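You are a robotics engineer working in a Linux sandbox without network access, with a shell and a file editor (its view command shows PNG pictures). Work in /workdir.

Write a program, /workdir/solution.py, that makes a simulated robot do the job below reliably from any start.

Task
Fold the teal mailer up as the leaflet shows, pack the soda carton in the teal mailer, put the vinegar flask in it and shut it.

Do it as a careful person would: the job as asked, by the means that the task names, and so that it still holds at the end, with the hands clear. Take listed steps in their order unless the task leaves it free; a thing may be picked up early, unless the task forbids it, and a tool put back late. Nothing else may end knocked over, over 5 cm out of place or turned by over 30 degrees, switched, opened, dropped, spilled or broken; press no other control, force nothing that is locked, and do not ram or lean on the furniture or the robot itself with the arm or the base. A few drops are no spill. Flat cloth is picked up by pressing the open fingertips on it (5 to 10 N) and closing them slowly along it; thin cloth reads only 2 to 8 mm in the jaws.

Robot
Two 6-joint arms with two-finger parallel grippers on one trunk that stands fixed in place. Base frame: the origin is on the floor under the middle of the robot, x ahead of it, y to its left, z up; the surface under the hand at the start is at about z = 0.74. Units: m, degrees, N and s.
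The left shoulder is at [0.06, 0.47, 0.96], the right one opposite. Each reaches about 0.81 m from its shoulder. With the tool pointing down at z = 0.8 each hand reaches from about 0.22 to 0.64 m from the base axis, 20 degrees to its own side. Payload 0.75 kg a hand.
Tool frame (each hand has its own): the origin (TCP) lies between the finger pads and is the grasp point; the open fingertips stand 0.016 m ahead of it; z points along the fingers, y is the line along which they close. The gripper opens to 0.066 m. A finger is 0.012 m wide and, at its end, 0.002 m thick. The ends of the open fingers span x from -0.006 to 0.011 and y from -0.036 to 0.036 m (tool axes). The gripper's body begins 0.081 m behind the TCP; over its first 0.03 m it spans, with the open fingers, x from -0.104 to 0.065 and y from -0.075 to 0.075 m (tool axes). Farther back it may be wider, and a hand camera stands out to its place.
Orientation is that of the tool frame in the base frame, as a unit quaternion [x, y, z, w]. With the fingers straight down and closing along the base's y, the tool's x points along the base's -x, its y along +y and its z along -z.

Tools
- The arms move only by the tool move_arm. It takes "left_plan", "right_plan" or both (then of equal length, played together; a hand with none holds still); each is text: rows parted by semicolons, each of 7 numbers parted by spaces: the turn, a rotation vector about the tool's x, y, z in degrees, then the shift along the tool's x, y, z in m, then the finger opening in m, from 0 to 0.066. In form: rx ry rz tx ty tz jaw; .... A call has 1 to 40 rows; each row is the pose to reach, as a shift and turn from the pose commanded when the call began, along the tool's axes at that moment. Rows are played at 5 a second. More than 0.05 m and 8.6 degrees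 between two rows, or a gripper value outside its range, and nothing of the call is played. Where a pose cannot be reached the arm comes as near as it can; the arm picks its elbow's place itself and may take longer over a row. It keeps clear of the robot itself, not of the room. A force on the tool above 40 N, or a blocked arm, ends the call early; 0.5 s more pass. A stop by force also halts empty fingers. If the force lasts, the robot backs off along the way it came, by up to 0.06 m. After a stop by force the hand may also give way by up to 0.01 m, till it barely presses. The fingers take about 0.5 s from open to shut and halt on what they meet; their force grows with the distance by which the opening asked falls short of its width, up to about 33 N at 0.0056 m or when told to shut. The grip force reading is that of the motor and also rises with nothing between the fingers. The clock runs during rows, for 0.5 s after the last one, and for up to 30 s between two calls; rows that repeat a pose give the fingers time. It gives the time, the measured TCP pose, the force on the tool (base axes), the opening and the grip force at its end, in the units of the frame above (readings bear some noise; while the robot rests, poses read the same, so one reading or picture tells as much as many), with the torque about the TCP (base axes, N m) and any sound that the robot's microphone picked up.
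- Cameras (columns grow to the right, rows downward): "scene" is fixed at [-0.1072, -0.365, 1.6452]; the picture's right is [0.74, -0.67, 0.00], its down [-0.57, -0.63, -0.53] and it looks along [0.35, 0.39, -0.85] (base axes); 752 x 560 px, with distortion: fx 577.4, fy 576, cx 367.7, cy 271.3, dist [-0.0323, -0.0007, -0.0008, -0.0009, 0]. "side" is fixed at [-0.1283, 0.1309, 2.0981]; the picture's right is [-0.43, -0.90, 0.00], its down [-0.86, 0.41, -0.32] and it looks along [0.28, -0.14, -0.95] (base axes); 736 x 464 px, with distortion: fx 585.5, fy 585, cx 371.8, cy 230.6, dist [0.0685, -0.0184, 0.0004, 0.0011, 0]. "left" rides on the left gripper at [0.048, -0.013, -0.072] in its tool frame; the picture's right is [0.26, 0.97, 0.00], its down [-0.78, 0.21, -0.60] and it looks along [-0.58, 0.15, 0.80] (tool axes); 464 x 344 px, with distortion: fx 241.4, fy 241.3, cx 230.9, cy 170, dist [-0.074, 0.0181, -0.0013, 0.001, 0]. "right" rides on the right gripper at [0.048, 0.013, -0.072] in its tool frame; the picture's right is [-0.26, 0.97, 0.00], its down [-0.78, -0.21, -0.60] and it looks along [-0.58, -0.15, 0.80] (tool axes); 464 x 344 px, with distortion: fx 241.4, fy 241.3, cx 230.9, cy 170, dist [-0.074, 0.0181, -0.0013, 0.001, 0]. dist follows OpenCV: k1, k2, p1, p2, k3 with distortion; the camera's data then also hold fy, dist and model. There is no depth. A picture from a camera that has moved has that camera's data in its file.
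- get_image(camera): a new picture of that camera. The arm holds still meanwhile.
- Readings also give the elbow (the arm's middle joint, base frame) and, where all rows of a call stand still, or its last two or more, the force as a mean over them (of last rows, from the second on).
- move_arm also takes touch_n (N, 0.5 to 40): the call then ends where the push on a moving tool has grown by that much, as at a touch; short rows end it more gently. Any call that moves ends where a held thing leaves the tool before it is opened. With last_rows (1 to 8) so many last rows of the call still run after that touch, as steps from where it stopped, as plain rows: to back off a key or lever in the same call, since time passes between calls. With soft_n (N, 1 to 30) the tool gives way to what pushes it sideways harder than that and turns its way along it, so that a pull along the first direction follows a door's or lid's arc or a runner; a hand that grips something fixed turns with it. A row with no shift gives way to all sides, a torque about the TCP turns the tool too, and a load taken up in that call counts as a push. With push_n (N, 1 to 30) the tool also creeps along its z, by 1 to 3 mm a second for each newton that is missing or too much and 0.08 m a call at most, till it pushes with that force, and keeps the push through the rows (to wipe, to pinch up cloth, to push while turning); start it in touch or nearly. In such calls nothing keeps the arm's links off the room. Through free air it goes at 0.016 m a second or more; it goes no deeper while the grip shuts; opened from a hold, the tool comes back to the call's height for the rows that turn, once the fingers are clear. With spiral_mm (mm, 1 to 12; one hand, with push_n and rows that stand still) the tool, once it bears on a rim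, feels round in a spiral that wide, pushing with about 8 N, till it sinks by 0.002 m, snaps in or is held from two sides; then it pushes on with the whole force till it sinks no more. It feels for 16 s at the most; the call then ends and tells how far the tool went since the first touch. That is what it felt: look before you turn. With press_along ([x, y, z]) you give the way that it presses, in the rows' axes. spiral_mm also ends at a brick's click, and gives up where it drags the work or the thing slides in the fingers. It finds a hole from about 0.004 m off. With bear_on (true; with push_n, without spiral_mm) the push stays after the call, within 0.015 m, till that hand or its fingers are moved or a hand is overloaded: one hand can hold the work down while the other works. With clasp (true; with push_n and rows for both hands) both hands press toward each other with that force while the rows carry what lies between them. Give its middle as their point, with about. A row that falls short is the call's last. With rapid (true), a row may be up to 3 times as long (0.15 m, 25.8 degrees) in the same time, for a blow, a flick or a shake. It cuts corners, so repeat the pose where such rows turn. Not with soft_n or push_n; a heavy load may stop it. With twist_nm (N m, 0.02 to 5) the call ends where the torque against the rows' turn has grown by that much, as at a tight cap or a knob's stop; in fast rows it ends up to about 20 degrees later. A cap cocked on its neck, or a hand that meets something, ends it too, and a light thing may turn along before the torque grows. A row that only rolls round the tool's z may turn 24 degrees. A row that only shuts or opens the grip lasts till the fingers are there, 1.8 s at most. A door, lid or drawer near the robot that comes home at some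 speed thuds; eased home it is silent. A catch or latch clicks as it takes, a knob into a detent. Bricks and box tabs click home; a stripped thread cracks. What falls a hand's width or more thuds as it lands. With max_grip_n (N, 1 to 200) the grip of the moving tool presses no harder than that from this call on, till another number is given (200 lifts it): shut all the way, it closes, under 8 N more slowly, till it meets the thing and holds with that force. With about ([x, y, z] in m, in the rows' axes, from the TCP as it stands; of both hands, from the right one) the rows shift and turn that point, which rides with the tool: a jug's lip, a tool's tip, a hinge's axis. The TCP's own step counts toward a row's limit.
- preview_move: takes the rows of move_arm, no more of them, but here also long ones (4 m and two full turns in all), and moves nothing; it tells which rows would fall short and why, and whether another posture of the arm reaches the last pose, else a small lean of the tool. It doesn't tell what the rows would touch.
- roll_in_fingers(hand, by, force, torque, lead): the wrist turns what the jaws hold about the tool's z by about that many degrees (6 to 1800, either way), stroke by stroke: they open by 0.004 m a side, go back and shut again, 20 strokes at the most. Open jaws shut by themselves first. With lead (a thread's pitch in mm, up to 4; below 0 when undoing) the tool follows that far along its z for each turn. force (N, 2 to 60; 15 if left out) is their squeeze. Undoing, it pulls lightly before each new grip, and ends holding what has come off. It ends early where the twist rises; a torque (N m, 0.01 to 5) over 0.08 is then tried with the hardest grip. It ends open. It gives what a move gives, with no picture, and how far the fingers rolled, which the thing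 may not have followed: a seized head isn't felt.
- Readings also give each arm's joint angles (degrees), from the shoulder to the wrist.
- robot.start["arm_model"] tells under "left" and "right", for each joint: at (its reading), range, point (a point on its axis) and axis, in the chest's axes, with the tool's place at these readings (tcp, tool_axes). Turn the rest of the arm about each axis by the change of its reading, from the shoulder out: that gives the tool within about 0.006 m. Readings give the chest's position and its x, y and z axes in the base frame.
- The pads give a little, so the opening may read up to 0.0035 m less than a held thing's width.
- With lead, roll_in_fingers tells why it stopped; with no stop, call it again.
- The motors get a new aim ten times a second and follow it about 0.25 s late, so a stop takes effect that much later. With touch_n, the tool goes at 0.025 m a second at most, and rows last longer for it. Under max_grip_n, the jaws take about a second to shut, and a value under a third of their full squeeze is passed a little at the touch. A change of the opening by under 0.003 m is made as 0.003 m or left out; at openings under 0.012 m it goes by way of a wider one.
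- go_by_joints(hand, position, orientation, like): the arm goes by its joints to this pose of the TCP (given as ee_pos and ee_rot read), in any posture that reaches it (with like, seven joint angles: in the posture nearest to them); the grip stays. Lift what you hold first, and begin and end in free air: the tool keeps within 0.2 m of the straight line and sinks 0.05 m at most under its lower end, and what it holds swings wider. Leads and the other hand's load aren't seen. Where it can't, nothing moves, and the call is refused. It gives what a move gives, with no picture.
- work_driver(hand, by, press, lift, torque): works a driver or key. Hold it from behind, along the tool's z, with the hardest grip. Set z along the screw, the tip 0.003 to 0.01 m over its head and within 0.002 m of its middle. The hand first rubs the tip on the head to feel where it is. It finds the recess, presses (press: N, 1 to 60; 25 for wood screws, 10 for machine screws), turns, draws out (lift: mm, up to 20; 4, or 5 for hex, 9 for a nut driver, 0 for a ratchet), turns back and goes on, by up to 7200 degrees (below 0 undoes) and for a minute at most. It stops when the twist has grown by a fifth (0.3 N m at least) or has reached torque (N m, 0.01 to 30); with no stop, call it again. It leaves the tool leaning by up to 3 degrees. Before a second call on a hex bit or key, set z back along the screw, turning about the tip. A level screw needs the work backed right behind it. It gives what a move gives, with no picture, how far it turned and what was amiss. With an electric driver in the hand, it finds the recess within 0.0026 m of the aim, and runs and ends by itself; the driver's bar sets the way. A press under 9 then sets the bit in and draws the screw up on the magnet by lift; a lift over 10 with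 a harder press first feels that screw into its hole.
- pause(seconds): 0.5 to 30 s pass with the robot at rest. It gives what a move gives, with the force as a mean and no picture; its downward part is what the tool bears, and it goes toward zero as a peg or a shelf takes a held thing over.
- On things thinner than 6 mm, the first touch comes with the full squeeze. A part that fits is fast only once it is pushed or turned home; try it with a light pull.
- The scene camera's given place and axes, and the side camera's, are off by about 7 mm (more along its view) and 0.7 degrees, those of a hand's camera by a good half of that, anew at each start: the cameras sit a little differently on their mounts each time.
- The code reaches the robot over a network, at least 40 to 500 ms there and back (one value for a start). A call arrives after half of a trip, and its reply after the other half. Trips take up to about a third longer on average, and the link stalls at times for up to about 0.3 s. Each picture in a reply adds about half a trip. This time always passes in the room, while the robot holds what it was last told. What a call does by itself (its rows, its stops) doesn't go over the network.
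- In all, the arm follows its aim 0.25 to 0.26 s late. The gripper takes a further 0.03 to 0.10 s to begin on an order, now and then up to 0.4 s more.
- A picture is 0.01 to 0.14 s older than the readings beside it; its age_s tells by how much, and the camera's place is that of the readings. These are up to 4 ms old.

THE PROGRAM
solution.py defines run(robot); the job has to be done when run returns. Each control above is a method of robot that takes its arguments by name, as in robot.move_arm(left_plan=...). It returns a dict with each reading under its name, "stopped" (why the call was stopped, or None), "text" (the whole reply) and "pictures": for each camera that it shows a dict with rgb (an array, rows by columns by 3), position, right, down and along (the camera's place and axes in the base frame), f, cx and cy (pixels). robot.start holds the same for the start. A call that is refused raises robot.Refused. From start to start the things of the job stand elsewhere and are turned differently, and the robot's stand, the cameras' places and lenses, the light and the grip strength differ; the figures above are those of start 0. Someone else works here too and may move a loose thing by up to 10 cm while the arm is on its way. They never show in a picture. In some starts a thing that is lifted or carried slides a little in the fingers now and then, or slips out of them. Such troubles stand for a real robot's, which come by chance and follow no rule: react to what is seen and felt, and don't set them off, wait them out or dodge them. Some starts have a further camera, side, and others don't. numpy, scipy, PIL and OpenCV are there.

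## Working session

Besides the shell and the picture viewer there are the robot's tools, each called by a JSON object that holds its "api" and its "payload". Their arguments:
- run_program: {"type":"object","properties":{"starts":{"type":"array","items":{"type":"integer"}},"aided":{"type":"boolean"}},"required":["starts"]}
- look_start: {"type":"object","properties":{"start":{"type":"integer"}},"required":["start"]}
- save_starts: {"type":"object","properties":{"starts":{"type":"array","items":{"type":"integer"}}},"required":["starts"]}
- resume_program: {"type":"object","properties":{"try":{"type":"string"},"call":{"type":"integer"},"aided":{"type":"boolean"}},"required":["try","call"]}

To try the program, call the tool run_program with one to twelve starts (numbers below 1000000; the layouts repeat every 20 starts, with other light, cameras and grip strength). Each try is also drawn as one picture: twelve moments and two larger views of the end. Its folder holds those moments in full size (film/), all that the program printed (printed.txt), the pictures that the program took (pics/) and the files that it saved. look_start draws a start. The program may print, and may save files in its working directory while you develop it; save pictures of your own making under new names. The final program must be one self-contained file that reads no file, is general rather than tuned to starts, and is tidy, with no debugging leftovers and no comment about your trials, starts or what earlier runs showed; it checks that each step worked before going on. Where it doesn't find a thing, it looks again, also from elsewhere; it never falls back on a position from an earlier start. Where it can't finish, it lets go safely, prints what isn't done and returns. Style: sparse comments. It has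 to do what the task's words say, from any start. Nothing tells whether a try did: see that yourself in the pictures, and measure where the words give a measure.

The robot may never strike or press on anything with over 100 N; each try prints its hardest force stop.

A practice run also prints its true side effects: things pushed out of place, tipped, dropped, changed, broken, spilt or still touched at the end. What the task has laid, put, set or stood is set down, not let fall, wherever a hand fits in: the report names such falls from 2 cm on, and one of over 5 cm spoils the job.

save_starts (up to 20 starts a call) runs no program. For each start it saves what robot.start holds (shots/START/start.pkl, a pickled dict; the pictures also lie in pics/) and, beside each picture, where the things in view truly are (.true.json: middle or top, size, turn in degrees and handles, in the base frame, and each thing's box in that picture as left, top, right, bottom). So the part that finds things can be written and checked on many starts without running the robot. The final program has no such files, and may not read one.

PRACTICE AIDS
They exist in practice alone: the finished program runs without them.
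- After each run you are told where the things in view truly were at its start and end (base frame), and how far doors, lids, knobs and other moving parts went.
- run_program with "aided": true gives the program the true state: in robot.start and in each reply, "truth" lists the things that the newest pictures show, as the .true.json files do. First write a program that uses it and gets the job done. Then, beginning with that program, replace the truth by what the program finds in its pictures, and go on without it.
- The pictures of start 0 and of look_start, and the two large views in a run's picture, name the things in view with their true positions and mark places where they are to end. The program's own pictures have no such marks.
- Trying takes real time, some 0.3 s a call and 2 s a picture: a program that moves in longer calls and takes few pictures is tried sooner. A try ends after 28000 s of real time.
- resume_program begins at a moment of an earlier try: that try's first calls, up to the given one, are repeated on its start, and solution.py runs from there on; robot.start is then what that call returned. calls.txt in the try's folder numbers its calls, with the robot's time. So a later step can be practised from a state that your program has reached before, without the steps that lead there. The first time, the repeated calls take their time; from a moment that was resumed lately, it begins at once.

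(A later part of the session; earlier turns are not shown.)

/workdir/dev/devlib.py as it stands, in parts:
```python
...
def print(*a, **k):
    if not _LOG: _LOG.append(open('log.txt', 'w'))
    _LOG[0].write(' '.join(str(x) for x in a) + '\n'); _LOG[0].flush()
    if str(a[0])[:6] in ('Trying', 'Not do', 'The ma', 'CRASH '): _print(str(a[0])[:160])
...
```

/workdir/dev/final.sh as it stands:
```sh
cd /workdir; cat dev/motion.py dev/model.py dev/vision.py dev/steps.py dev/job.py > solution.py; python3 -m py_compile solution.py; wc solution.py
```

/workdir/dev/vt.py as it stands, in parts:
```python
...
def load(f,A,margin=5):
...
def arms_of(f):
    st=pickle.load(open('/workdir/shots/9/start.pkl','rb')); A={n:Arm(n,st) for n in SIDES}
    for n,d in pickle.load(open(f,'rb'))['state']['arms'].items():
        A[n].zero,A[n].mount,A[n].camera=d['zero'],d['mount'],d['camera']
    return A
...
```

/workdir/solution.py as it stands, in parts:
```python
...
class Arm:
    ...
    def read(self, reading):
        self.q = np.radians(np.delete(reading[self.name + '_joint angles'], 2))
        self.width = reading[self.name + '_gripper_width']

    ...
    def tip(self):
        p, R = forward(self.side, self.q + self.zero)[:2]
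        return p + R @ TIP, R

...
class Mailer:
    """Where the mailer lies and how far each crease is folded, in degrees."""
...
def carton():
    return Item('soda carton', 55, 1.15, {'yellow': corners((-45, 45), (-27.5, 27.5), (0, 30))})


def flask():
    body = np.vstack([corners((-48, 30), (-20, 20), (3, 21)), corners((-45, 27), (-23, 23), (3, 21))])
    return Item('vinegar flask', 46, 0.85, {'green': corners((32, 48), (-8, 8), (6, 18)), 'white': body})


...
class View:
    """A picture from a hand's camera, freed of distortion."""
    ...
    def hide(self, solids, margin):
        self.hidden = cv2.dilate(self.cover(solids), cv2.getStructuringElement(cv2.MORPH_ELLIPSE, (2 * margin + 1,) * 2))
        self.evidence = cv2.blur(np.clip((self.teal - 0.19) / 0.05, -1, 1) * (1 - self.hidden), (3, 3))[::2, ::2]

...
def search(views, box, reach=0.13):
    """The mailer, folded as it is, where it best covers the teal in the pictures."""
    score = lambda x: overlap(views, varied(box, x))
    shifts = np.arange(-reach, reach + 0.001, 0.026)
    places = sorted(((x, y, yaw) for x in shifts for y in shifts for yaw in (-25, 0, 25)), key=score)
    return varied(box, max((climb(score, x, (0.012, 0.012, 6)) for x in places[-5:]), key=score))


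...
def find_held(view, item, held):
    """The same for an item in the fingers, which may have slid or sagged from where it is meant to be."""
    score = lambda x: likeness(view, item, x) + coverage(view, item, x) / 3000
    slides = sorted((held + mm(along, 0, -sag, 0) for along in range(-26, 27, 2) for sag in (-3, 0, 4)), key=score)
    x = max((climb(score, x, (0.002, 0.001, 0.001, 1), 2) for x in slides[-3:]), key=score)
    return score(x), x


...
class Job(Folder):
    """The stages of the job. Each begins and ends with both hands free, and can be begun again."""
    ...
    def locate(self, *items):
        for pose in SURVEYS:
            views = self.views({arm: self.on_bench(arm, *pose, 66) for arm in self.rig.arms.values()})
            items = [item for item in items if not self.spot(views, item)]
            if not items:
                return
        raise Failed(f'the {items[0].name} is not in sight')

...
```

{"api": "run_program", "payload": {"starts": [55,50,43,44,46,47,51,57], "aided": true}}

```text
start 55: the program ran to its end; ended at 1051 s after 415 calls; force stops 0; side effects: none; picture: runs/061_start55/film.png
truly, at the start (base frame, m): teal mailer middle [0.342, 0.08, 0.75], turned -90.0 degrees; soda carton middle [0.356, 0.421, 0.764], turned 107.0 degrees; teal mailer inside top [0.346, 0.08, 0.752], turned -90.0 degrees; vinegar flask middle [0.286, -0.267, 0.761], turned -62.0 degrees; teal mailer left inner wall middle [0.342, 0.268, 0.75], turned to -0.0 degrees (shut 90.0, open 0.0); teal mailer left wall top middle [0.342, 0.236, 0.75], turned to -0.0 degrees (shut 90.0, open 0.0); teal mailer left back ear middle [0.427, 0.195, 0.75], turned to 0.0 degrees (shut 90.0, open 0.0); teal mailer left outer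 wall middle [0.342, 0.203, 0.75], turned to 0.0 degrees (shut 90.0, open 0.0); teal mailer left lid wing middle [0.513, 0.183, 0.75], turned to 0.0 degrees (shut 90.0, open 0.0); teal mailer left front ear middle [0.257, 0.195, 0.75], turned to -0.0 degrees (shut 90.0, open 0.0); teal mailer right front ear middle [0.257, -0.035, 0.75], turned to -0.0 degrees (shut 90.0, open 0.0); teal mailer right outer wall middle [0.342, -0.043, 0.75], turned to 0.0 degrees (shut 90.0, open 0.0); teal mailer back wall middle [0.428, 0.08, 0.75], turned to -0.0 degrees (shut 90.0, open 0.0); teal mailer right wall top middle [0.342, -0.076, 0.75], turned to -0.0 degrees (shut 90.0, open 0.0); cleaning kit board middle [0.42, 0.08, 0.744], turned -90.0 degrees; teal mailer right inner wall middle [0.342, -0.108, 0.75], turned to -0.0 degrees (shut 90.0, open 0.0)
truly, at the end (base frame, m): teal mailer middle [0.355, -0.009, 0.75], turned -92.0 degrees; soda carton middle [0.359, 0.024, 0.767], turned -2.0 degrees; teal mailer inside top [0.359, -0.009, 0.752], turned -92.0 degrees; vinegar flask middle [0.36, -0.044, 0.764], turned 178.0 degrees; teal mailer left wall top middle [0.358, 0.081, 0.81], turned to 82.5 degrees (shut 90.0, open 0.0); teal mailer right wall top middle [0.352, -0.099, 0.81], turned to 90.2 degrees (shut 90.0, open 0.0); teal mailer left outer wall middle [0.358, 0.085, 0.78], turned to 89.6 degrees (shut 90.0, open 0.0); teal mailer left front ear middle [0.326, 0.082, 0.779], turned to 89.5 degrees (shut 90.0, open 0.0); teal mailer right outer wall middle [0.352, -0.102, 0.78], turned to 89.5 degrees (shut 90.0, open 0.0); teal mailer left inner wall middle [0.358, 0.078, 0.781], turned to 96.8 degrees (shut 90.0, open 0.0); teal mailer right front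 ear middle [0.32, -0.098, 0.779], turned to 89.5 degrees (shut 90.0, open 0.0); teal mailer left lid wing middle [0.358, 0.072, 0.786], turned to 93.7 degrees (shut 90.0, open 0.0); teal mailer right inner wall middle [0.352, -0.095, 0.78], turned to 89.2 degrees (shut 90.0, open 0.0); teal mailer right lid wing middle [0.353, -0.089, 0.786], turned to 93.6 degrees (shut 90.0, open 0.0); teal mailer left back ear middle [0.389, 0.08, 0.778], turned to 89.5 degrees (shut 90.0, open 0.0); teal mailer right back ear middle [0.383, -0.1, 0.778], turned to 89.5 degrees (shut 90.0, open 0.0)
truly, parts that move: teal mailer left inner wall turns from 90 (shut) to 0 (open) degrees: -0 at the start, -0 to 106 on the way, 96.8 at the end; teal mailer left wall top turns from 90 (shut) to 0 (open) degrees: -0 at the start, -0.3 to 98.1 on the way, 82.5 at the end; teal mailer left back ear turns from 90 (shut) to 0 (open) degrees: 0 at the start, 0 to 172 on the way, 89.5 at the end; teal mailer left outer wall turns from 90 (shut) to 0 (open) degrees: 0 at the start, -2.3 to 90.4 on the way, 89.6 at the end; teal mailer left lid wing turns from 90 (shut) to 0 (open) degrees: 0 at the start, 0 to 172 on the way, 93.7 at the end; teal mailer left front ear turns from 90 (shut) to 0 (open) degrees: -0 at the start, -28.5 to 169.8 on the way, 89.5 at the end; teal mailer right front ear turns from 90 (shut) to 0 (open) degrees: -0 at the start, -28.5 to 172 on the way, 89.5 at the end; teal mailer right outer wall turns from 90 (shut) to 0 (open) degrees: 0 at the start, -3.3 to 90.4 on the way, 89.5 at the end
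The mailer is folded, packed and shut.

start 50: the program ran to its end; ended at 1035 s after 413 calls; force stops 0; side effects: none; picture: runs/061_start50/film.png
truly, at the start (base frame, m): teal mailer middle [0.292, 0.03, 0.75], turned -90.0 degrees; soda carton middle [0.418, 0.327, 0.764], turned 179.0 degrees; teal mailer inside top [0.296, 0.03, 0.752], turned -90.0 degrees; vinegar flask middle [0.392, -0.289, 0.761], turned 32.0 degrees; teal mailer right back ear middle [0.377, -0.085, 0.75], turned to 0.0 degrees (shut 90.0, open 0.0); teal mailer right outer wall middle [0.292, -0.093, 0.75], turned to 0.0 degrees (shut 90.0, open 0.0); teal mailer right wall top middle [0.292, -0.126, 0.75], turned to -0.0 degrees (shut 90.0, open 0.0); teal mailer right inner wall middle [0.292, -0.158, 0.75], turned to -0.0 degrees (shut 90.0, open 0.0); teal mailer left outer wall middle [0.292, 0.153, 0.75], turned to 0.0 degrees (shut 90.0, open 0.0); teal mailer left back ear middle [0.377, 0.145, 0.75], turned to 0.0 degrees (shut 90.0, open 0.0); teal mailer left wall top middle [0.292, 0.186, 0.75], turned to -0.0 degrees (shut 90.0, open 0.0); teal mailer right front ear middle [0.207, -0.085, 0.75], turned to -0.0 degrees (shut 90.0, open 0.0); teal mailer right lid wing middle [0.463, -0.074, 0.75], turned to 0.0 degrees (shut 90.0, open 0.0); teal mailer back wall middle [0.378, 0.03, 0.75], turned to -0.0 degrees (shut 90.0, open 0.0); teal mailer left inner wall middle [0.292, 0.218, 0.75], turned to -0.0 degrees (shut 90.0, open 0.0); cleaning kit board middle [0.37, 0.03, 0.744], turned -90.0 degrees
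truly, at the end (base frame, m): teal mailer middle [0.359, -0.005, 0.75], turned -90.0 degrees; teal mailer inside top [0.363, -0.005, 0.752], turned -90.0 degrees; vinegar flask middle [0.365, -0.04, 0.764], turned -180.0 degrees; teal mailer left wall top middle [0.359, 0.085, 0.81], turned to 82.3 degrees (shut 90.0, open 0.0); teal mailer right wall top middle [0.36, -0.095, 0.81], turned to 81.3 degrees (shut 90.0, open 0.0); teal mailer left outer wall middle [0.359, 0.088, 0.78], turned to 89.6 degrees (shut 90.0, open 0.0); teal mailer left front ear middle [0.327, 0.085, 0.779], turned to 89.5 degrees (shut 90.0, open 0.0); teal mailer left inner wall middle [0.359, 0.081, 0.781], turned to 97.0 degrees (shut 90.0, open 0.0); teal mailer left lid wing middle [0.36, 0.076, 0.786], turned to 93.5 degrees (shut 90.0, open 0.0); teal mailer right outer wall middle [0.36, -0.099, 0.78], turned to 89.6 degrees (shut 90.0, open 0.0); teal mailer right front ear middle [0.328, -0.095, 0.779], turned to 89.5 degrees (shut 90.0, open 0.0); teal mailer right inner wall middle [0.36, -0.091, 0.782], turned to 97.9 degrees (shut 90.0, open 0.0); teal mailer right lid wing middle [0.36, -0.086, 0.786], turned to 93.8 degrees (shut 90.0, open 0.0); teal mailer left back ear middle [0.39, 0.085, 0.778], turned to 89.5 degrees (shut 90.0, open 0.0); teal mailer right back ear middle [0.39, -0.095, 0.778], turned to 89.5 degrees (shut 90.0, open 0.0); teal mailer lid middle [0.36, -0.005, 0.807], turned to 91.1 degrees (shut 90.0, open 0.0)
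truly, parts that move: teal mailer right back ear turns from 90 (shut) to 0 (open) degrees: 0 at the start, 0 to 168.6 on the way, 89.5 at the end; teal mailer right outer wall turns from 90 (shut) to 0 (open) degrees: 0 at the start, -3.3 to 90.5 on the way, 89.6 at the end; teal mailer right wall top turns from 90 (shut) to 0 (open) degrees: -0 at the start, -0.2 to 98.8 on the way, 81.3 at the end; teal mailer right inner wall turns from 90 (shut) to 0 (open) degrees: -0 at the start, -0 to 109.3 on the way, 97.9 at the end; teal mailer left outer wall turns from 90 (shut) to 0 (open) degrees: 0 at the start, -2.4 to 90.4 on the way, 89.6 at the end; teal mailer left back ear turns from 90 (shut) to 0 (open) degrees: 0 at the start, 0 to 172 on the way, 89.5 at the end; teal mailer left wall top turns from 90 (shut) to 0 (open) degrees: -0 at the start, -0.2 to 97.6 on the way, 82.3 at the end; teal mailer right front ear turns from 90 (shut) to 0 (open) degrees: -0 at the start, -28.2 to 172 on the way, 89.5 at the end
The mailer is folded, packed and shut.

start 43: the program ran to its end; ended at 1082 s after 420 calls; force stops 0; side effects: none; picture: runs/061_start43/film.png
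truly, at the start (base frame, m): teal mailer middle [0.342, 0.08, 0.75], turned -90.0 degrees; soda carton middle [0.439, 0.368, 0.764], turned 65.0 degrees; teal mailer inside top [0.346, 0.08, 0.752], turned -90.0 degrees; vinegar flask middle [0.309, -0.242, 0.761], turned 150.0 degrees; teal mailer right outer wall middle [0.342, -0.043, 0.75], turned to 0.0 degrees (shut 90.0, open 0.0); teal mailer right wall top middle [0.342, -0.076, 0.75], turned to -0.0 degrees (shut 90.0, open 0.0); teal mailer right inner wall middle [0.342, -0.108, 0.75], turned to -0.0 degrees (shut 90.0, open 0.0); teal mailer right back ear middle [0.427, -0.035, 0.75], turned to 0.0 degrees (shut 90.0, open 0.0); teal mailer right front ear middle [0.257, -0.035, 0.75], turned to -0.0 degrees (shut 90.0, open 0.0); teal mailer left inner wall middle [0.342, 0.268, 0.75], turned to -0.0 degrees (shut 90.0, open 0.0); teal mailer back wall middle [0.428, 0.08, 0.75], turned to -0.0 degrees (shut 90.0, open 0.0); teal mailer left back ear middle [0.427, 0.195, 0.75], turned to 0.0 degrees (shut 90.0, open 0.0); teal mailer left wall top middle [0.342, 0.236, 0.75], turned to -0.0 degrees (shut 90.0, open 0.0); cleaning kit board middle [0.42, 0.08, 0.744], turned -90.0 degrees; teal mailer front wall middle [0.256, 0.08, 0.75], turned to 0.0 degrees (shut 90.0, open 0.0); teal mailer right lid wing middle [0.513, -0.024, 0.75], turned to 0.0 degrees (shut 90.0, open 0.0)
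truly, at the end (base frame, m): teal mailer middle [0.357, -0.002, 0.75], turned -91.0 degrees; soda carton middle [0.361, 0.03, 0.767], turned -2.0 degrees; teal mailer inside top [0.361, -0.003, 0.752], turned -91.0 degrees; vinegar flask middle [0.362, -0.038, 0.764], turned -2.0 degrees; teal mailer left wall top middle [0.359, 0.088, 0.81], turned to 86.0 degrees (shut 90.0, open 0.0); teal mailer right wall top middle [0.355, -0.093, 0.81], turned to 81.3 degrees (shut 90.0, open 0.0); teal mailer right outer wall middle [0.355, -0.096, 0.78], turned to 89.6 degrees (shut 90.0, open 0.0); teal mailer left outer wall middle [0.359, 0.091, 0.78], turned to 89.5 degrees (shut 90.0, open 0.0); teal mailer left front ear middle [0.327, 0.088, 0.779], turned to 89.5 degrees (shut 90.0, open 0.0); teal mailer right front ear middle [0.324, -0.092, 0.779], turned to 89.5 degrees (shut 90.0, open 0.0); teal mailer right inner wall middle [0.356, -0.089, 0.782], turned to 97.9 degrees (shut 90.0, open 0.0); teal mailer left inner wall middle [0.359, 0.084, 0.781], turned to 93.3 degrees (shut 90.0, open 0.0); teal mailer left lid wing middle [0.359, 0.078, 0.786], turned to 93.0 degrees (shut 90.0, open 0.0); teal mailer right lid wing middle [0.356, -0.083, 0.786], turned to 94.1 degrees (shut 90.0, open 0.0); teal mailer right back ear middle [0.386, -0.093, 0.778], turned to 89.5 degrees (shut 90.0, open 0.0); teal mailer left back ear middle [0.39, 0.087, 0.778], turned to 89.5 degrees (shut 90.0, open 0.0)
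truly, parts that move: teal mailer right outer wall turns from 90 (shut) to 0 (open) degrees: 0 at the start, -1.5 to 90.4 on the way, 89.6 at the end; teal mailer right wall top turns from 90 (shut) to 0 (open) degrees: -0 at the start, -0.1 to 98.7 on the way, 81.3 at the end; teal mailer right inner wall turns from 90 (shut) to 0 (open) degrees: -0 at the start, -0 to 109.6 on the way, 97.9 at the end; teal mailer right back ear turns from 90 (shut) to 0 (open) degrees: 0 at the start, 0 to 165.3 on the way, 89.5 at the end; teal mailer right front ear turns from 90 (shut) to 0 (open) degrees: -0 at the start, -24 to 172 on the way, 89.5 at the end; teal mailer left inner wall turns from 90 (shut) to 0 (open) degrees: -0 at the start, -0 to 109 on the way, 93.3 at the end; teal mailer back wall turns from 90 (shut) to 0 (open) degrees: -0 at the start, -0 to 91.3 on the way, 91.2 at the end; teal mailer left back ear turns from 90 (shut) to 0 (open) degrees: 0 at the start, 0 to 169 on the way, 89.5 at the end
The mailer is folded, packed and shut.

start 44: the program ran to its end; ended at 1068 s after 402 calls; force stops 0; side effects: none; picture: runs/061_start44/film.png
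truly, at the start (base frame, m): teal mailer middle [0.342, 0.03, 0.75], turned -90.0 degrees; soda carton middle [0.285, 0.327, 0.764], turned -69.0 degrees; teal mailer inside top [0.346, 0.03, 0.752], turned -90.0 degrees; vinegar flask middle [0.438, -0.313, 0.761], turned 46.0 degrees; teal mailer right inner wall middle [0.342, -0.158, 0.75], turned to -0.0 degrees (shut 90.0, open 0.0); teal mailer right wall top middle [0.342, -0.126, 0.75], turned to -0.0 degrees (shut 90.0, open 0.0); teal mailer right outer wall middle [0.342, -0.093, 0.75], turned to 0.0 degrees (shut 90.0, open 0.0); teal mailer right front ear middle [0.257, -0.085, 0.75], turned to -0.0 degrees (shut 90.0, open 0.0); teal mailer right back ear middle [0.427, -0.085, 0.75], turned to 0.0 degrees (shut 90.0, open 0.0); teal mailer left wall top middle [0.342, 0.186, 0.75], turned to -0.0 degrees (shut 90.0, open 0.0); teal mailer left outer wall middle [0.342, 0.153, 0.75], turned to 0.0 degrees (shut 90.0, open 0.0); teal mailer left front ear middle [0.257, 0.145, 0.75], turned to -0.0 degrees (shut 90.0, open 0.0); teal mailer left inner wall middle [0.342, 0.218, 0.75], turned to -0.0 degrees (shut 90.0, open 0.0); teal mailer front wall middle [0.256, 0.03, 0.75], turned to 0.0 degrees (shut 90.0, open 0.0); teal mailer left back ear middle [0.427, 0.145, 0.75], turned to 0.0 degrees (shut 90.0, open 0.0); teal mailer back wall middle [0.428, 0.03, 0.75], turned to -0.0 degrees (shut 90.0, open 0.0)
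truly, at the end (base frame, m): teal mailer middle [0.354, 0.006, 0.75], turned -91.0 degrees; soda carton middle [0.362, 0.037, 0.767], turned 178.0 degrees; teal mailer inside top [0.358, 0.005, 0.752], turned -91.0 degrees; vinegar flask middle [0.359, -0.03, 0.764], turned 179.0 degrees; teal mailer left wall top middle [0.356, 0.096, 0.81], turned to 81.4 degrees (shut 90.0, open 0.0); teal mailer right wall top middle [0.352, -0.085, 0.81], turned to 81.7 degrees (shut 90.0, open 0.0); teal mailer left outer wall middle [0.356, 0.099, 0.78], turned to 89.6 degrees (shut 90.0, open 0.0); teal mailer left front ear middle [0.324, 0.096, 0.779], turned to 89.5 degrees (shut 90.0, open 0.0); teal mailer right outer wall middle [0.352, -0.088, 0.78], turned to 89.6 degrees (shut 90.0, open 0.0); teal mailer left inner wall middle [0.355, 0.092, 0.782], turned to 97.8 degrees (shut 90.0, open 0.0); teal mailer right front ear middle [0.32, -0.084, 0.779], turned to 89.5 degrees (shut 90.0, open 0.0); teal mailer left lid wing middle [0.356, 0.086, 0.786], turned to 92.8 degrees (shut 90.0, open 0.0); teal mailer right inner wall middle [0.352, -0.081, 0.781], turned to 97.5 degrees (shut 90.0, open 0.0); teal mailer right lid wing middle [0.353, -0.075, 0.786], turned to 93.7 degrees (shut 90.0, open 0.0); teal mailer left back ear middle [0.386, 0.095, 0.778], turned to 89.5 degrees (shut 90.0, open 0.0); teal mailer right back ear middle [0.383, -0.085, 0.778], turned to 89.5 degrees (shut 90.0, open 0.0)
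truly, parts that move: teal mailer right inner wall turns from 90 (shut) to 0 (open) degrees: -0 at the start, -0 to 109.3 on the way, 97.5 at the end; teal mailer right wall top turns from 90 (shut) to 0 (open) degrees: -0 at the start, -0.2 to 98.2 on the way, 81.7 at the end; teal mailer right outer wall turns from 90 (shut) to 0 (open) degrees: 0 at the start, -1.6 to 90.5 on the way, 89.6 at the end; teal mailer right front ear turns from 90 (shut) to 0 (open) degrees: -0 at the start, -21.4 to 172 on the way, 89.5 at the end; teal mailer right back ear turns from 90 (shut) to 0 (open) degrees: 0 at the start, 0 to 167.9 on the way, 89.5 at the end; teal mailer left wall top turns from 90 (shut) to 0 (open) degrees: -0 at the start, -0.2 to 97.7 on the way, 81.4 at the end; teal mailer left outer wall turns from 90 (shut) to 0 (open) degrees: 0 at the start, -1.2 to 90.4 on the way, 89.6 at the end; teal mailer left front ear turns from 90 (shut) to 0 (open) degrees: -0 at the start, -21.4 to 172 on the way, 89.5 at the end
The mailer is folded, packed and shut.

start 46: the program ran to its end; ended at 976 s after 412 calls; force stops 0; side effects: none; picture: runs/061_start46/film.png
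truly, at the start (base frame, m): teal mailer middle [0.342, 0.03, 0.75], turned -90.0 degrees; soda carton middle [0.426, 0.302, 0.764], turned 19.0 degrees; teal mailer inside top [0.346, 0.03, 0.752], turned -90.0 degrees; vinegar flask middle [0.285, -0.317, 0.761], turned -117.0 degrees; teal mailer right outer wall middle [0.342, -0.093, 0.75], turned to 0.0 degrees (shut 90.0, open 0.0); teal mailer right wall top middle [0.342, -0.126, 0.75], turned to -0.0 degrees (shut 90.0, open 0.0); teal mailer right inner wall middle [0.342, -0.158, 0.75], turned to -0.0 degrees (shut 90.0, open 0.0); teal mailer right front ear middle [0.257, -0.085, 0.75], turned to -0.0 degrees (shut 90.0, open 0.0); teal mailer right back ear middle [0.427, -0.085, 0.75], turned to 0.0 degrees (shut 90.0, open 0.0); teal mailer front wall middle [0.256, 0.03, 0.75], turned to 0.0 degrees (shut 90.0, open 0.0); teal mailer back wall middle [0.428, 0.03, 0.75], turned to -0.0 degrees (shut 90.0, open 0.0); cleaning kit board middle [0.42, 0.03, 0.744], turned -90.0 degrees; teal mailer right lid wing middle [0.513, -0.074, 0.75], turned to 0.0 degrees (shut 90.0, open 0.0); teal mailer left outer wall middle [0.342, 0.153, 0.75], turned to 0.0 degrees (shut 90.0, open 0.0); teal mailer left wall top middle [0.342, 0.186, 0.75], turned to -0.0 degrees (shut 90.0, open 0.0); teal mailer left front ear middle [0.257, 0.145, 0.75], turned to -0.0 degrees (shut 90.0, open 0.0)
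truly, at the end (base frame, m): teal mailer middle [0.357, 0.0, 0.75], turned -91.0 degrees; soda carton middle [0.366, 0.034, 0.767], turned -2.0 degrees; vinegar flask middle [0.36, -0.035, 0.764], turned -2.0 degrees; teal mailer left wall top middle [0.359, 0.09, 0.81], turned to 82.2 degrees (shut 90.0, open 0.0); teal mailer right wall top middle [0.355, -0.09, 0.81], turned to 83.1 degrees (shut 90.0, open 0.0); teal mailer left outer wall middle [0.359, 0.094, 0.78], turned to 89.6 degrees (shut 90.0, open 0.0); teal mailer left front ear middle [0.327, 0.091, 0.779], turned to 89.5 degrees (shut 90.0, open 0.0); teal mailer right outer wall middle [0.355, -0.093, 0.78], turned to 89.6 degrees (shut 90.0, open 0.0); teal mailer left inner wall middle [0.359, 0.087, 0.781], turned to 97.0 degrees (shut 90.0, open 0.0); teal mailer left lid wing middle [0.36, 0.082, 0.786], turned to 91.1 degrees (shut 90.0, open 0.0); teal mailer right front ear middle [0.324, -0.089, 0.779], turned to 89.5 degrees (shut 90.0, open 0.0); teal mailer right inner wall middle [0.356, -0.086, 0.781], turned to 96.1 degrees (shut 90.0, open 0.0); teal mailer right lid wing middle [0.356, -0.08, 0.786], turned to 93.6 degrees (shut 90.0, open 0.0); teal mailer left back ear middle [0.39, 0.09, 0.778], turned to 89.5 degrees (shut 90.0, open 0.0); teal mailer lid middle [0.358, 0.0, 0.807], turned to 91.2 degrees (shut 90.0, open 0.0); teal mailer tuck flap middle [0.303, 0.001, 0.779], turned to 88.3 degrees (shut 90.0, open 0.0)
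truly, parts that move: teal mailer right outer wall turns from 90 (shut) to 0 (open) degrees: 0 at the start, -0.5 to 90.5 on the way, 89.6 at the end; teal mailer right wall top turns from 90 (shut) to 0 (open) degrees: -0 at the start, -0.2 to 98.2 on the way, 83.1 at the end; teal mailer right inner wall turns from 90 (shut) to 0 (open) degrees: -0 at the start, -0 to 109.4 on the way, 96.1 at the end; teal mailer right front ear turns from 90 (shut) to 0 (open) degrees: -0 at the start, -26.6 to 167.8 on the way, 89.5 at the end; teal mailer right back ear turns from 90 (shut) to 0 (open) degrees: 0 at the start, 0 to 171.9 on the way, 89.5 at the end; teal mailer front wall turns from 90 (shut) to 0 (open) degrees: 0 at the start, 0 to 145.9 on the way, 89.2 at the end; teal mailer back wall turns from 90 (shut) to 0 (open) degrees: -0 at the start, -0 to 92.4 on the way, 91.1 at the end; teal mailer right lid wing turns from 90 (shut) to 0 (open) degrees: 0 at the start, 0 to 172 on the way, 93.6 at the end
The mailer is folded, packed and shut.

start 47: the program ran to its end; ended at 998 s after 400 calls; force stops 0; side effects: none; picture: runs/061_start47/film.png
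truly, at the start (base frame, m): teal mailer middle [0.292, -0.07, 0.75], turned -90.0 degrees; soda carton middle [0.382, 0.296, 0.764], turned -177.0 degrees; teal mailer inside top [0.296, -0.07, 0.752], turned -90.0 degrees; vinegar flask middle [0.409, -0.375, 0.761], turned 122.0 degrees; teal mailer left outer wall middle [0.292, 0.053, 0.75], turned to 0.0 degrees (shut 90.0, open 0.0); teal mailer left wall top middle [0.292, 0.086, 0.75], turned to -0.0 degrees (shut 90.0, open 0.0); teal mailer left inner wall middle [0.292, 0.118, 0.75], turned to -0.0 degrees (shut 90.0, open 0.0); teal mailer left front ear middle [0.207, 0.045, 0.75], turned to -0.0 degrees (shut 90.0, open 0.0); teal mailer right back ear middle [0.377, -0.185, 0.75], turned to 0.0 degrees (shut 90.0, open 0.0); teal mailer left back ear middle [0.377, 0.045, 0.75], turned to 0.0 degrees (shut 90.0, open 0.0); teal mailer right inner wall middle [0.292, -0.258, 0.75], turned to -0.0 degrees (shut 90.0, open 0.0); teal mailer right wall top middle [0.292, -0.226, 0.75], turned to -0.0 degrees (shut 90.0, open 0.0); teal mailer right lid wing middle [0.463, -0.174, 0.75], turned to 0.0 degrees (shut 90.0, open 0.0); teal mailer right outer wall middle [0.292, -0.193, 0.75], turned to 0.0 degrees (shut 90.0, open 0.0); teal mailer front wall middle [0.206, -0.07, 0.75], turned to 0.0 degrees (shut 90.0, open 0.0); teal mailer back wall middle [0.378, -0.07, 0.75], turned to -0.0 degrees (shut 90.0, open 0.0)
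truly, at the end (base frame, m): teal mailer middle [0.36, -0.008, 0.75], turned -93.0 degrees; soda carton middle [0.365, 0.023, 0.767], turned 177.0 degrees; teal mailer inside top [0.364, -0.009, 0.752], turned -93.0 degrees; vinegar flask middle [0.365, -0.042, 0.764], turned 177.0 degrees; teal mailer right wall top middle [0.356, -0.098, 0.81], turned to 83.2 degrees (shut 90.0, open 0.0); teal mailer left wall top middle [0.364, 0.082, 0.81], turned to 80.7 degrees (shut 90.0, open 0.0); teal mailer left front ear middle [0.332, 0.083, 0.779], turned to 89.5 degrees (shut 90.0, open 0.0); teal mailer left outer wall middle [0.364, 0.085, 0.78], turned to 89.6 degrees (shut 90.0, open 0.0); teal mailer right outer wall middle [0.356, -0.102, 0.78], turned to 89.6 degrees (shut 90.0, open 0.0); teal mailer right front ear middle [0.324, -0.097, 0.779], turned to 89.5 degrees (shut 90.0, open 0.0); teal mailer left inner wall middle [0.364, 0.078, 0.782], turned to 98.5 degrees (shut 90.0, open 0.0); teal mailer right inner wall middle [0.357, -0.095, 0.781], turned to 96.0 degrees (shut 90.0, open 0.0); teal mailer left lid wing middle [0.364, 0.073, 0.786], turned to 92.3 degrees (shut 90.0, open 0.0); teal mailer right lid wing middle [0.357, -0.089, 0.786], turned to 93.5 degrees (shut 90.0, open 0.0); teal mailer right back ear middle [0.387, -0.1, 0.778], turned to 89.5 degrees (shut 90.0, open 0.0); teal mailer left back ear middle [0.395, 0.08, 0.778], turned to 89.5 degrees (shut 90.0, open 0.0)
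truly, parts that move: teal mailer left outer wall turns from 90 (shut) to 0 (open) degrees: 0 at the start, -1.6 to 90.4 on the way, 89.6 at the end; teal mailer left wall top turns from 90 (shut) to 0 (open) degrees: -0 at the start, -0.2 to 92.7 on the way, 80.7 at the end; teal mailer left inner wall turns from 90 (shut) to 0 (open) degrees: -0 at the start, -0 to 109.4 on the way, 98.5 at the end; teal mailer left front ear turns from 90 (shut) to 0 (open) degrees: -0 at the start, -21.5 to 168.8 on the way, 89.5 at the end; teal mailer right back ear turns from 90 (shut) to 0 (open) degrees: 0 at the start, 0 to 169.1 on the way, 89.5 at the end; teal mailer left back ear turns from 90 (shut) to 0 (open) degrees: 0 at the start, 0 to 170.5 on the way, 89.5 at the end; teal mailer right inner wall turns from 90 (shut) to 0 (open) degrees: -0 at the start, -0 to 108.3 on the way, 96 at the end; teal mailer right wall top turns from 90 (shut) to 0 (open) degrees: -0 at the start, -0.2 to 98.7 on the way, 83.2 at the end
The mailer is folded, packed and shut.

start 51: the program ran to its end; ended at 972 s after 400 calls; force stops 0; side effects: none; picture: runs/061_start51/film.png
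truly, at the start (base frame, m): teal mailer middle [0.342, 0.03, 0.75], turned -90.0 degrees; soda carton middle [0.284, 0.327, 0.764], turned -105.0 degrees; teal mailer inside top [0.346, 0.03, 0.752], turned -90.0 degrees; vinegar flask middle [0.436, -0.328, 0.761], turned -14.0 degrees; teal mailer left wall top middle [0.342, 0.186, 0.75], turned to -0.0 degrees (shut 90.0, open 0.0); teal mailer left inner wall middle [0.342, 0.218, 0.75], turned to -0.0 degrees (shut 90.0, open 0.0); teal mailer left outer wall middle [0.342, 0.153, 0.75], turned to 0.0 degrees (shut 90.0, open 0.0); teal mailer left back ear middle [0.427, 0.145, 0.75], turned to 0.0 degrees (shut 90.0, open 0.0); teal mailer right inner wall middle [0.342, -0.158, 0.75], turned to -0.0 degrees (shut 90.0, open 0.0); teal mailer right wall top middle [0.342, -0.126, 0.75], turned to -0.0 degrees (shut 90.0, open 0.0); teal mailer left front ear middle [0.257, 0.145, 0.75], turned to -0.0 degrees (shut 90.0, open 0.0); teal mailer right outer wall middle [0.342, -0.093, 0.75], turned to 0.0 degrees (shut 90.0, open 0.0); teal mailer right front ear middle [0.257, -0.085, 0.75], turned to -0.0 degrees (shut 90.0, open 0.0); teal mailer left lid wing middle [0.513, 0.134, 0.75], turned to 0.0 degrees (shut 90.0, open 0.0); teal mailer right back ear middle [0.427, -0.085, 0.75], turned to 0.0 degrees (shut 90.0, open 0.0); teal mailer back wall middle [0.428, 0.03, 0.75], turned to -0.0 degrees (shut 90.0, open 0.0)
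truly, at the end (base frame, m): teal mailer middle [0.357, 0.001, 0.75], turned -91.0 degrees; soda carton middle [0.364, 0.034, 0.767], turned 179.0 degrees; teal mailer inside top [0.361, 0.001, 0.752], turned -91.0 degrees; vinegar flask middle [0.361, -0.035, 0.764], turned -3.0 degrees; teal mailer left wall top middle [0.359, 0.091, 0.81], turned to 81.8 degrees (shut 90.0, open 0.0); teal mailer right wall top middle [0.355, -0.089, 0.81], turned to 81.5 degrees (shut 90.0, open 0.0); teal mailer left outer wall middle [0.359, 0.095, 0.78], turned to 89.6 degrees (shut 90.0, open 0.0); teal mailer right outer wall middle [0.355, -0.092, 0.78], turned to 89.6 degrees (shut 90.0, open 0.0); teal mailer left front ear middle [0.327, 0.092, 0.779], turned to 89.5 degrees (shut 90.0, open 0.0); teal mailer right front ear middle [0.323, -0.089, 0.779], turned to 89.5 degrees (shut 90.0, open 0.0); teal mailer left inner wall middle [0.359, 0.087, 0.781], turned to 97.4 degrees (shut 90.0, open 0.0); teal mailer right inner wall middle [0.355, -0.085, 0.782], turned to 97.7 degrees (shut 90.0, open 0.0); teal mailer left lid wing middle [0.359, 0.082, 0.786], turned to 93.1 degrees (shut 90.0, open 0.0); teal mailer right lid wing middle [0.356, -0.08, 0.786], turned to 93.6 degrees (shut 90.0, open 0.0); teal mailer right back ear middle [0.386, -0.09, 0.778], turned to 89.5 degrees (shut 90.0, open 0.0); teal mailer left back ear middle [0.39, 0.091, 0.778], turned to 89.5 degrees (shut 90.0, open 0.0)
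truly, parts that move: teal mailer left wall top turns from 90 (shut) to 0 (open) degrees: -0 at the start, -0.2 to 97.9 on the way, 81.8 at the end; teal mailer left inner wall turns from 90 (shut) to 0 (open) degrees: -0 at the start, -0 to 105.9 on the way, 97.4 at the end; teal mailer left outer wall turns from 90 (shut) to 0 (open) degrees: 0 at the start, -3.8 to 90.1 on the way, 89.6 at the end; teal mailer left back ear turns from 90 (shut) to 0 (open) degrees: 0 at the start, 0 to 170.3 on the way, 89.5 at the end; teal mailer right inner wall turns from 90 (shut) to 0 (open) degrees: -0 at the start, -0 to 108.2 on the way, 97.7 at the end; teal mailer right wall top turns from 90 (shut) to 0 (open) degrees: -0 at the start, -0.1 to 98.9 on the way, 81.5 at the end; teal mailer left front ear turns from 90 (shut) to 0 (open) degrees: -0 at the start, -22.4 to 172 on the way, 89.5 at the end; teal mailer right outer wall turns from 90 (shut) to 0 (open) degrees: 0 at the start, -2.4 to 90.4 on the way, 89.6 at the end
The mailer is folded, packed and shut.

start 57: the program ran to its end; ended at 1018 s after 419 calls; force stops 0; side effects: none; picture: runs/061_start57/film.png
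truly, at the start (base frame, m): teal mailer middle [0.342, 0.03, 0.75], turned -90.0 degrees; soda carton middle [0.335, 0.347, 0.764], turned -104.0 degrees; teal mailer inside top [0.346, 0.03, 0.752], turned -90.0 degrees; vinegar flask middle [0.334, -0.272, 0.761], turned -74.0 degrees; teal mailer left inner wall middle [0.342, 0.218, 0.75], turned to -0.0 degrees (shut 90.0, open 0.0); teal mailer left wall top middle [0.342, 0.186, 0.75], turned to -0.0 degrees (shut 90.0, open 0.0); teal mailer left outer wall middle [0.342, 0.153, 0.75], turned to 0.0 degrees (shut 90.0, open 0.0); teal mailer left back ear middle [0.427, 0.145, 0.75], turned to 0.0 degrees (shut 90.0, open 0.0); teal mailer left front ear middle [0.257, 0.145, 0.75], turned to -0.0 degrees (shut 90.0, open 0.0); teal mailer left lid wing middle [0.513, 0.134, 0.75], turned to 0.0 degrees (shut 90.0, open 0.0); teal mailer back wall middle [0.428, 0.03, 0.75], turned to -0.0 degrees (shut 90.0, open 0.0); cleaning kit board middle [0.42, 0.03, 0.744], turned -90.0 degrees; teal mailer right front ear middle [0.257, -0.085, 0.75], turned to -0.0 degrees (shut 90.0, open 0.0); teal mailer lid middle [0.512, 0.03, 0.75], turned to -0.0 degrees (shut 90.0, open 0.0); teal mailer right outer wall middle [0.342, -0.093, 0.75], turned to 0.0 degrees (shut 90.0, open 0.0); teal mailer right wall top middle [0.342, -0.126, 0.75], turned to -0.0 degrees (shut 90.0, open 0.0)
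truly, at the end (base frame, m): teal mailer middle [0.358, -0.002, 0.75], turned -91.0 degrees; soda carton middle [0.366, 0.029, 0.767], turned 179.0 degrees; teal mailer inside top [0.362, -0.002, 0.752], turned -91.0 degrees; vinegar flask middle [0.361, -0.036, 0.764], turned -2.0 degrees; teal mailer left wall top middle [0.36, 0.088, 0.81], turned to 85.0 degrees (shut 90.0, open 0.0); teal mailer right wall top middle [0.356, -0.092, 0.81], turned to 80.7 degrees (shut 90.0, open 0.0); teal mailer left outer wall middle [0.36, 0.092, 0.78], turned to 89.5 degrees (shut 90.0, open 0.0); teal mailer right outer wall middle [0.356, -0.095, 0.78], turned to 89.6 degrees (shut 90.0, open 0.0); teal mailer left front ear middle [0.328, 0.089, 0.779], turned to 89.5 degrees (shut 90.0, open 0.0); teal mailer right front ear middle [0.324, -0.091, 0.779], turned to 89.5 degrees (shut 90.0, open 0.0); teal mailer left inner wall middle [0.36, 0.085, 0.781], turned to 94.2 degrees (shut 90.0, open 0.0); teal mailer right inner wall middle [0.356, -0.088, 0.782], turned to 98.5 degrees (shut 90.0, open 0.0); teal mailer left lid wing middle [0.36, 0.079, 0.786], turned to 93.8 degrees (shut 90.0, open 0.0); teal mailer right lid wing middle [0.357, -0.083, 0.786], turned to 93.1 degrees (shut 90.0, open 0.0); teal mailer right back ear middle [0.387, -0.093, 0.778], turned to 89.5 degrees (shut 90.0, open 0.0); teal mailer left back ear middle [0.391, 0.088, 0.778], turned to 89.5 degrees (shut 90.0, open 0.0)
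truly, parts that move: teal mailer left inner wall turns from 90 (shut) to 0 (open) degrees: -0 at the start, -0 to 109.8 on the way, 94.2 at the end; teal mailer left wall top turns from 90 (shut) to 0 (open) degrees: -0 at the start, -0.2 to 94.3 on the way, 85 at the end; teal mailer left outer wall turns from 90 (shut) to 0 (open) degrees: 0 at the start, -2.8 to 90.5 on the way, 89.5 at the end; teal mailer left back ear turns from 90 (shut) to 0 (open) degrees: 0 at the start, 0 to 170.2 on the way, 89.5 at the end; teal mailer left front ear turns from 90 (shut) to 0 (open) degrees: -0 at the start, -21.8 to 170.6 on the way, 89.5 at the end; teal mailer left lid wing turns from 90 (shut) to 0 (open) degrees: 0 at the start, -0.9 to 170.9 on the way, 93.8 at the end; teal mailer back wall turns from 90 (shut) to 0 (open) degrees: -0 at the start, -0 to 91.3 on the way, 91.2 at the end; teal mailer right front ear turns from 90 (shut) to 0 (open) degrees: -0 at the start, -21.8 to 172 on the way, 89.5 at the end
The mailer is folded, packed and shut.
```

```bash
cd /workdir; sh dev/final.sh; mkdir -p keep/061; cp dev/motion.py dev/model.py dev/vision.py dev/steps.py dev/job.py solution.py keep/061/; grep -n "likeness" dev/dry.py | cut -c1-200
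python3 - <<'E'
import cv2,glob,numpy as np
a=cv2.imread('/workdir/runs/059_start50/pics/000_side.png'); b=cv2.imread('/workdir/start0/pics/000_scene.png')
best=[]
import pickle
for s in range(20):
    try: p=pickle.load(open(f'/workdir/shots/{s}/start.pkl','rb'))['pictures']['scene']
    except Exception: continue
    best.append((p['along'][0]-abs(p['position'][1]),s,p))
_,s,p=max(best,key=lambda t:t[0]); im=np.array(p['rgb'])[:,:,::-1]; print(s,im.shape)
cv2.imwrite('/tmp/a.png',cv2.resize(im[:im.shape[0]*6//10],None,fx=2,fy=2,interpolation=cv2.INTER_CUBIC))
E
```

```text
 1368  7896 65168 solution.py
53:    job.set_down=set_down; S.likeness=lambda v,i,x:-abs(x[0]-job.box.p[0]+0.014)
0 (560, 752, 3)
```

View /tmp/a.png

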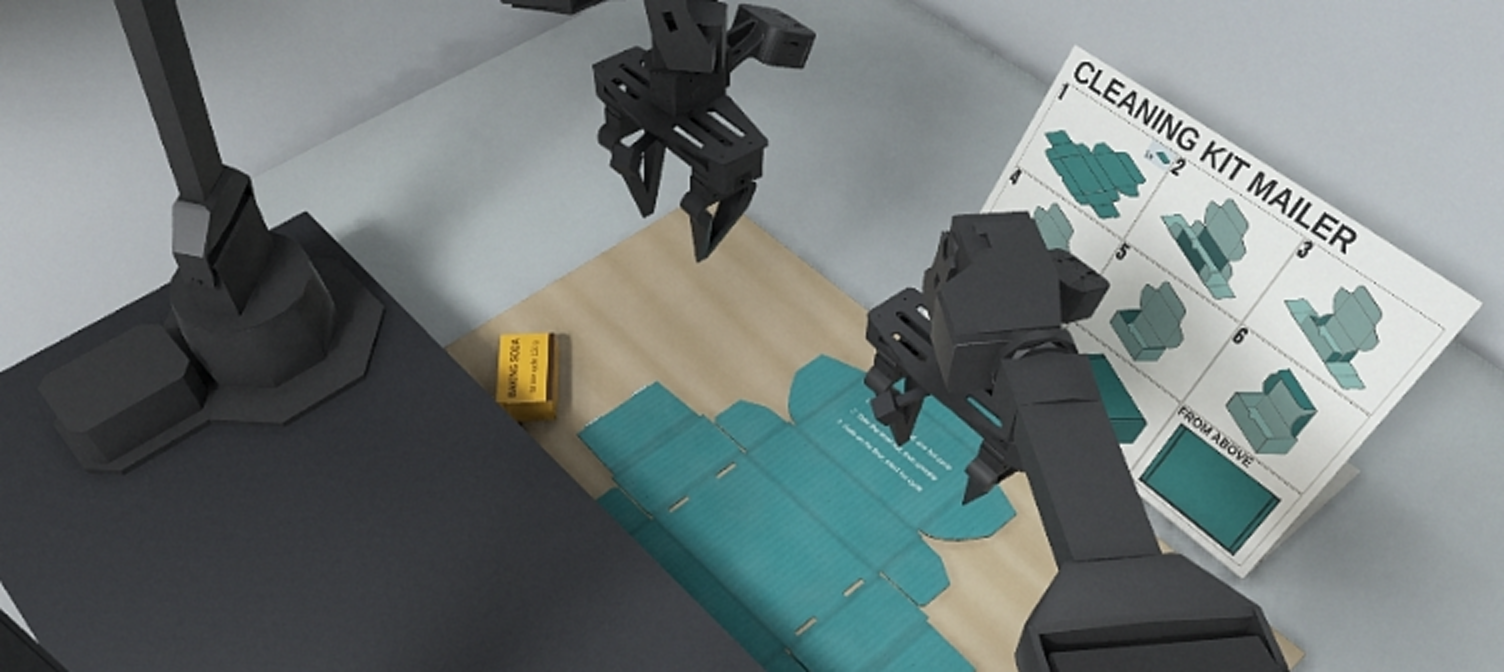

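```bash
cd /workdir; sed -i 's/S.likeness=lambda v,i,x:-abs(x\[0\]-job.box.p\[0\]+0.014)/S.find_held=lambda v,i,x:(2,x)/' dev/dry.py; cat > /tmp/u.py <<'E'
import ast,re
s=open('/workdir/solution.py').read(); t=ast.parse(s)
for n in ast.walk(t):
    names=[n.name] if isinstance(n,(ast.FunctionDef,ast.ClassDef)) else [a.asname or a.name for a in n.names] if isinstance(n,(ast.Import,ast.ImportFrom)) else [x.id for x in ast.walk(n.targets[0]) if isinstance(x,ast.Name)] if isinstance(n,ast.Assign) else []
    for k in names:
        if len(re.findall(r'\b'+k+r'\b',s))<2: print('unused',k)
    if isinstance(n,ast.FunctionDef):
        used={x.id for x in ast.walk(n) if isinstance(x,ast.Name) and isinstance(x.ctx,ast.Load)}
        for a in [a.arg for a in n.args.args]+[x.id for x in ast.walk(n) if isinstance(x,ast.Name) and isinstance(x.ctx,ast.Store)]:
            if a not in used and a not in ('self','_'): print('unused in',n.name,a)
        if not re.search(r'(?<!def )\b'+n.name+r'\b[(,) \n.]',s): print('never called?',n.name)
print([i+1 for i,l in enumerate(s.split('\n')) if len(l)>130])
E
python3 /tmp/u.py; cat > /tmp/d.py <<'E'
exec(open('/workdir/dev/vt.py').read()); exec(open('/workdir/solution.py').read())
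import collections
R='/workdir/runs/061_start44'; F=sorted(glob.glob(R+'/p???.pkl')); A=arms_of(F[-1]); d=pickle.load(open(F[-1],'rb')); cam,p=list(d['pictures'].items())[0]
for name,rgb in (('black',0),('white',255),('teal',(30,110,110)),('yellow',(220,170,30)),('green',(30,160,50))):
    v=View(A[cam],{**p,'rgb':np.uint8(np.zeros_like(p['rgb'])+np.array(rgb))}); v.hide([],3); out=[name]
    j=Job.__new__(Job); j.box=Mailer([0,0,0]); vars(j.box).update(pickle.loads(pickle.dumps(d['state']['box']))); vars(j).update(d['state']['job']); j.rig=type('R',(),{**A,'arms':A}); j.views=lambda *a,**k:[v]
    for f in (j.look,j.gauge,lambda:j.locate(carton()),lambda:j.locate(flask()),lambda:find_held(v,carton(),np.r_[A[cam].tip()[0],0])):
        try: f(); out.append('ok')
        except Failed as e: out.append(str(e)[-16:])
    print(out)
moves=collections.defaultdict(list)
for R in glob.glob('/workdir/runs/05[78]_*')+glob.glob('/workdir/runs/061_*'):
    for l in open(R+'/log.txt'):
        w=l.split()
        if len(w)>3 and w[1]=='LOOK' and len(w[2])==1:
            st=pickle.load(open(R+'/p%03d.pkl'%int(w[0]),'rb'))['state']; x,y,yaw=map(float,w[3].split(','))
            moves[st['stage']].append((math.hypot(x-st['box']['p'][0]*1000,y-st['box']['p'][1]*1000),abs(yaw-st['box']['yaw'])))
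print({k:np.max(m,0).round(1).tolist() for k,m in sorted(moves.items())})
E
python3 /tmp/d.py; grep -h " steady " runs/05[78]_*/log.txt runs/061_*/log.txt | awk '{split($6,a,","); print a[3]}' | sort -n | uniq -c | head -4
```

```text
unused frame
never called? frame
unused in run attempt
unused in swing p
[464, 745, 855, 1039]
['black', 'ook as it should', 'iler is in sight', ' is not in sight', ' is not in sight', 'ok']
['white', 'ook as it should', 'iler is in sight', ' is not in sight', ' is not in sight', 'ok']
['teal', 'ook as it should', 'ank do not agree', ' is not in sight', ' is not in sight', 'ok']
['yellow', 'ook as it should', 'iler is in sight', ' is not in sight', ' is not in sight', 'ok']
['green', 'ook as it should', 'ank do not agree', ' is not in sight', ' is not in sight', 'ok']
{1: [3.2, 0.2], 2: [4.9, 0.2], 3: [68.8, 26.0], 4: [131.9, 40.5], 5: [4.5, 1.6], 6: [6.5, 2.1], 7: [4.1, 1.2], 8: [2.0, 0.5], 9: [2.0, 0.6], 10: [2.4, 0.7], 11: [2.6, 0.7], 12: [1.9, 0.8]}
      1 -2
      3 -1
      7 0
     12 1
```

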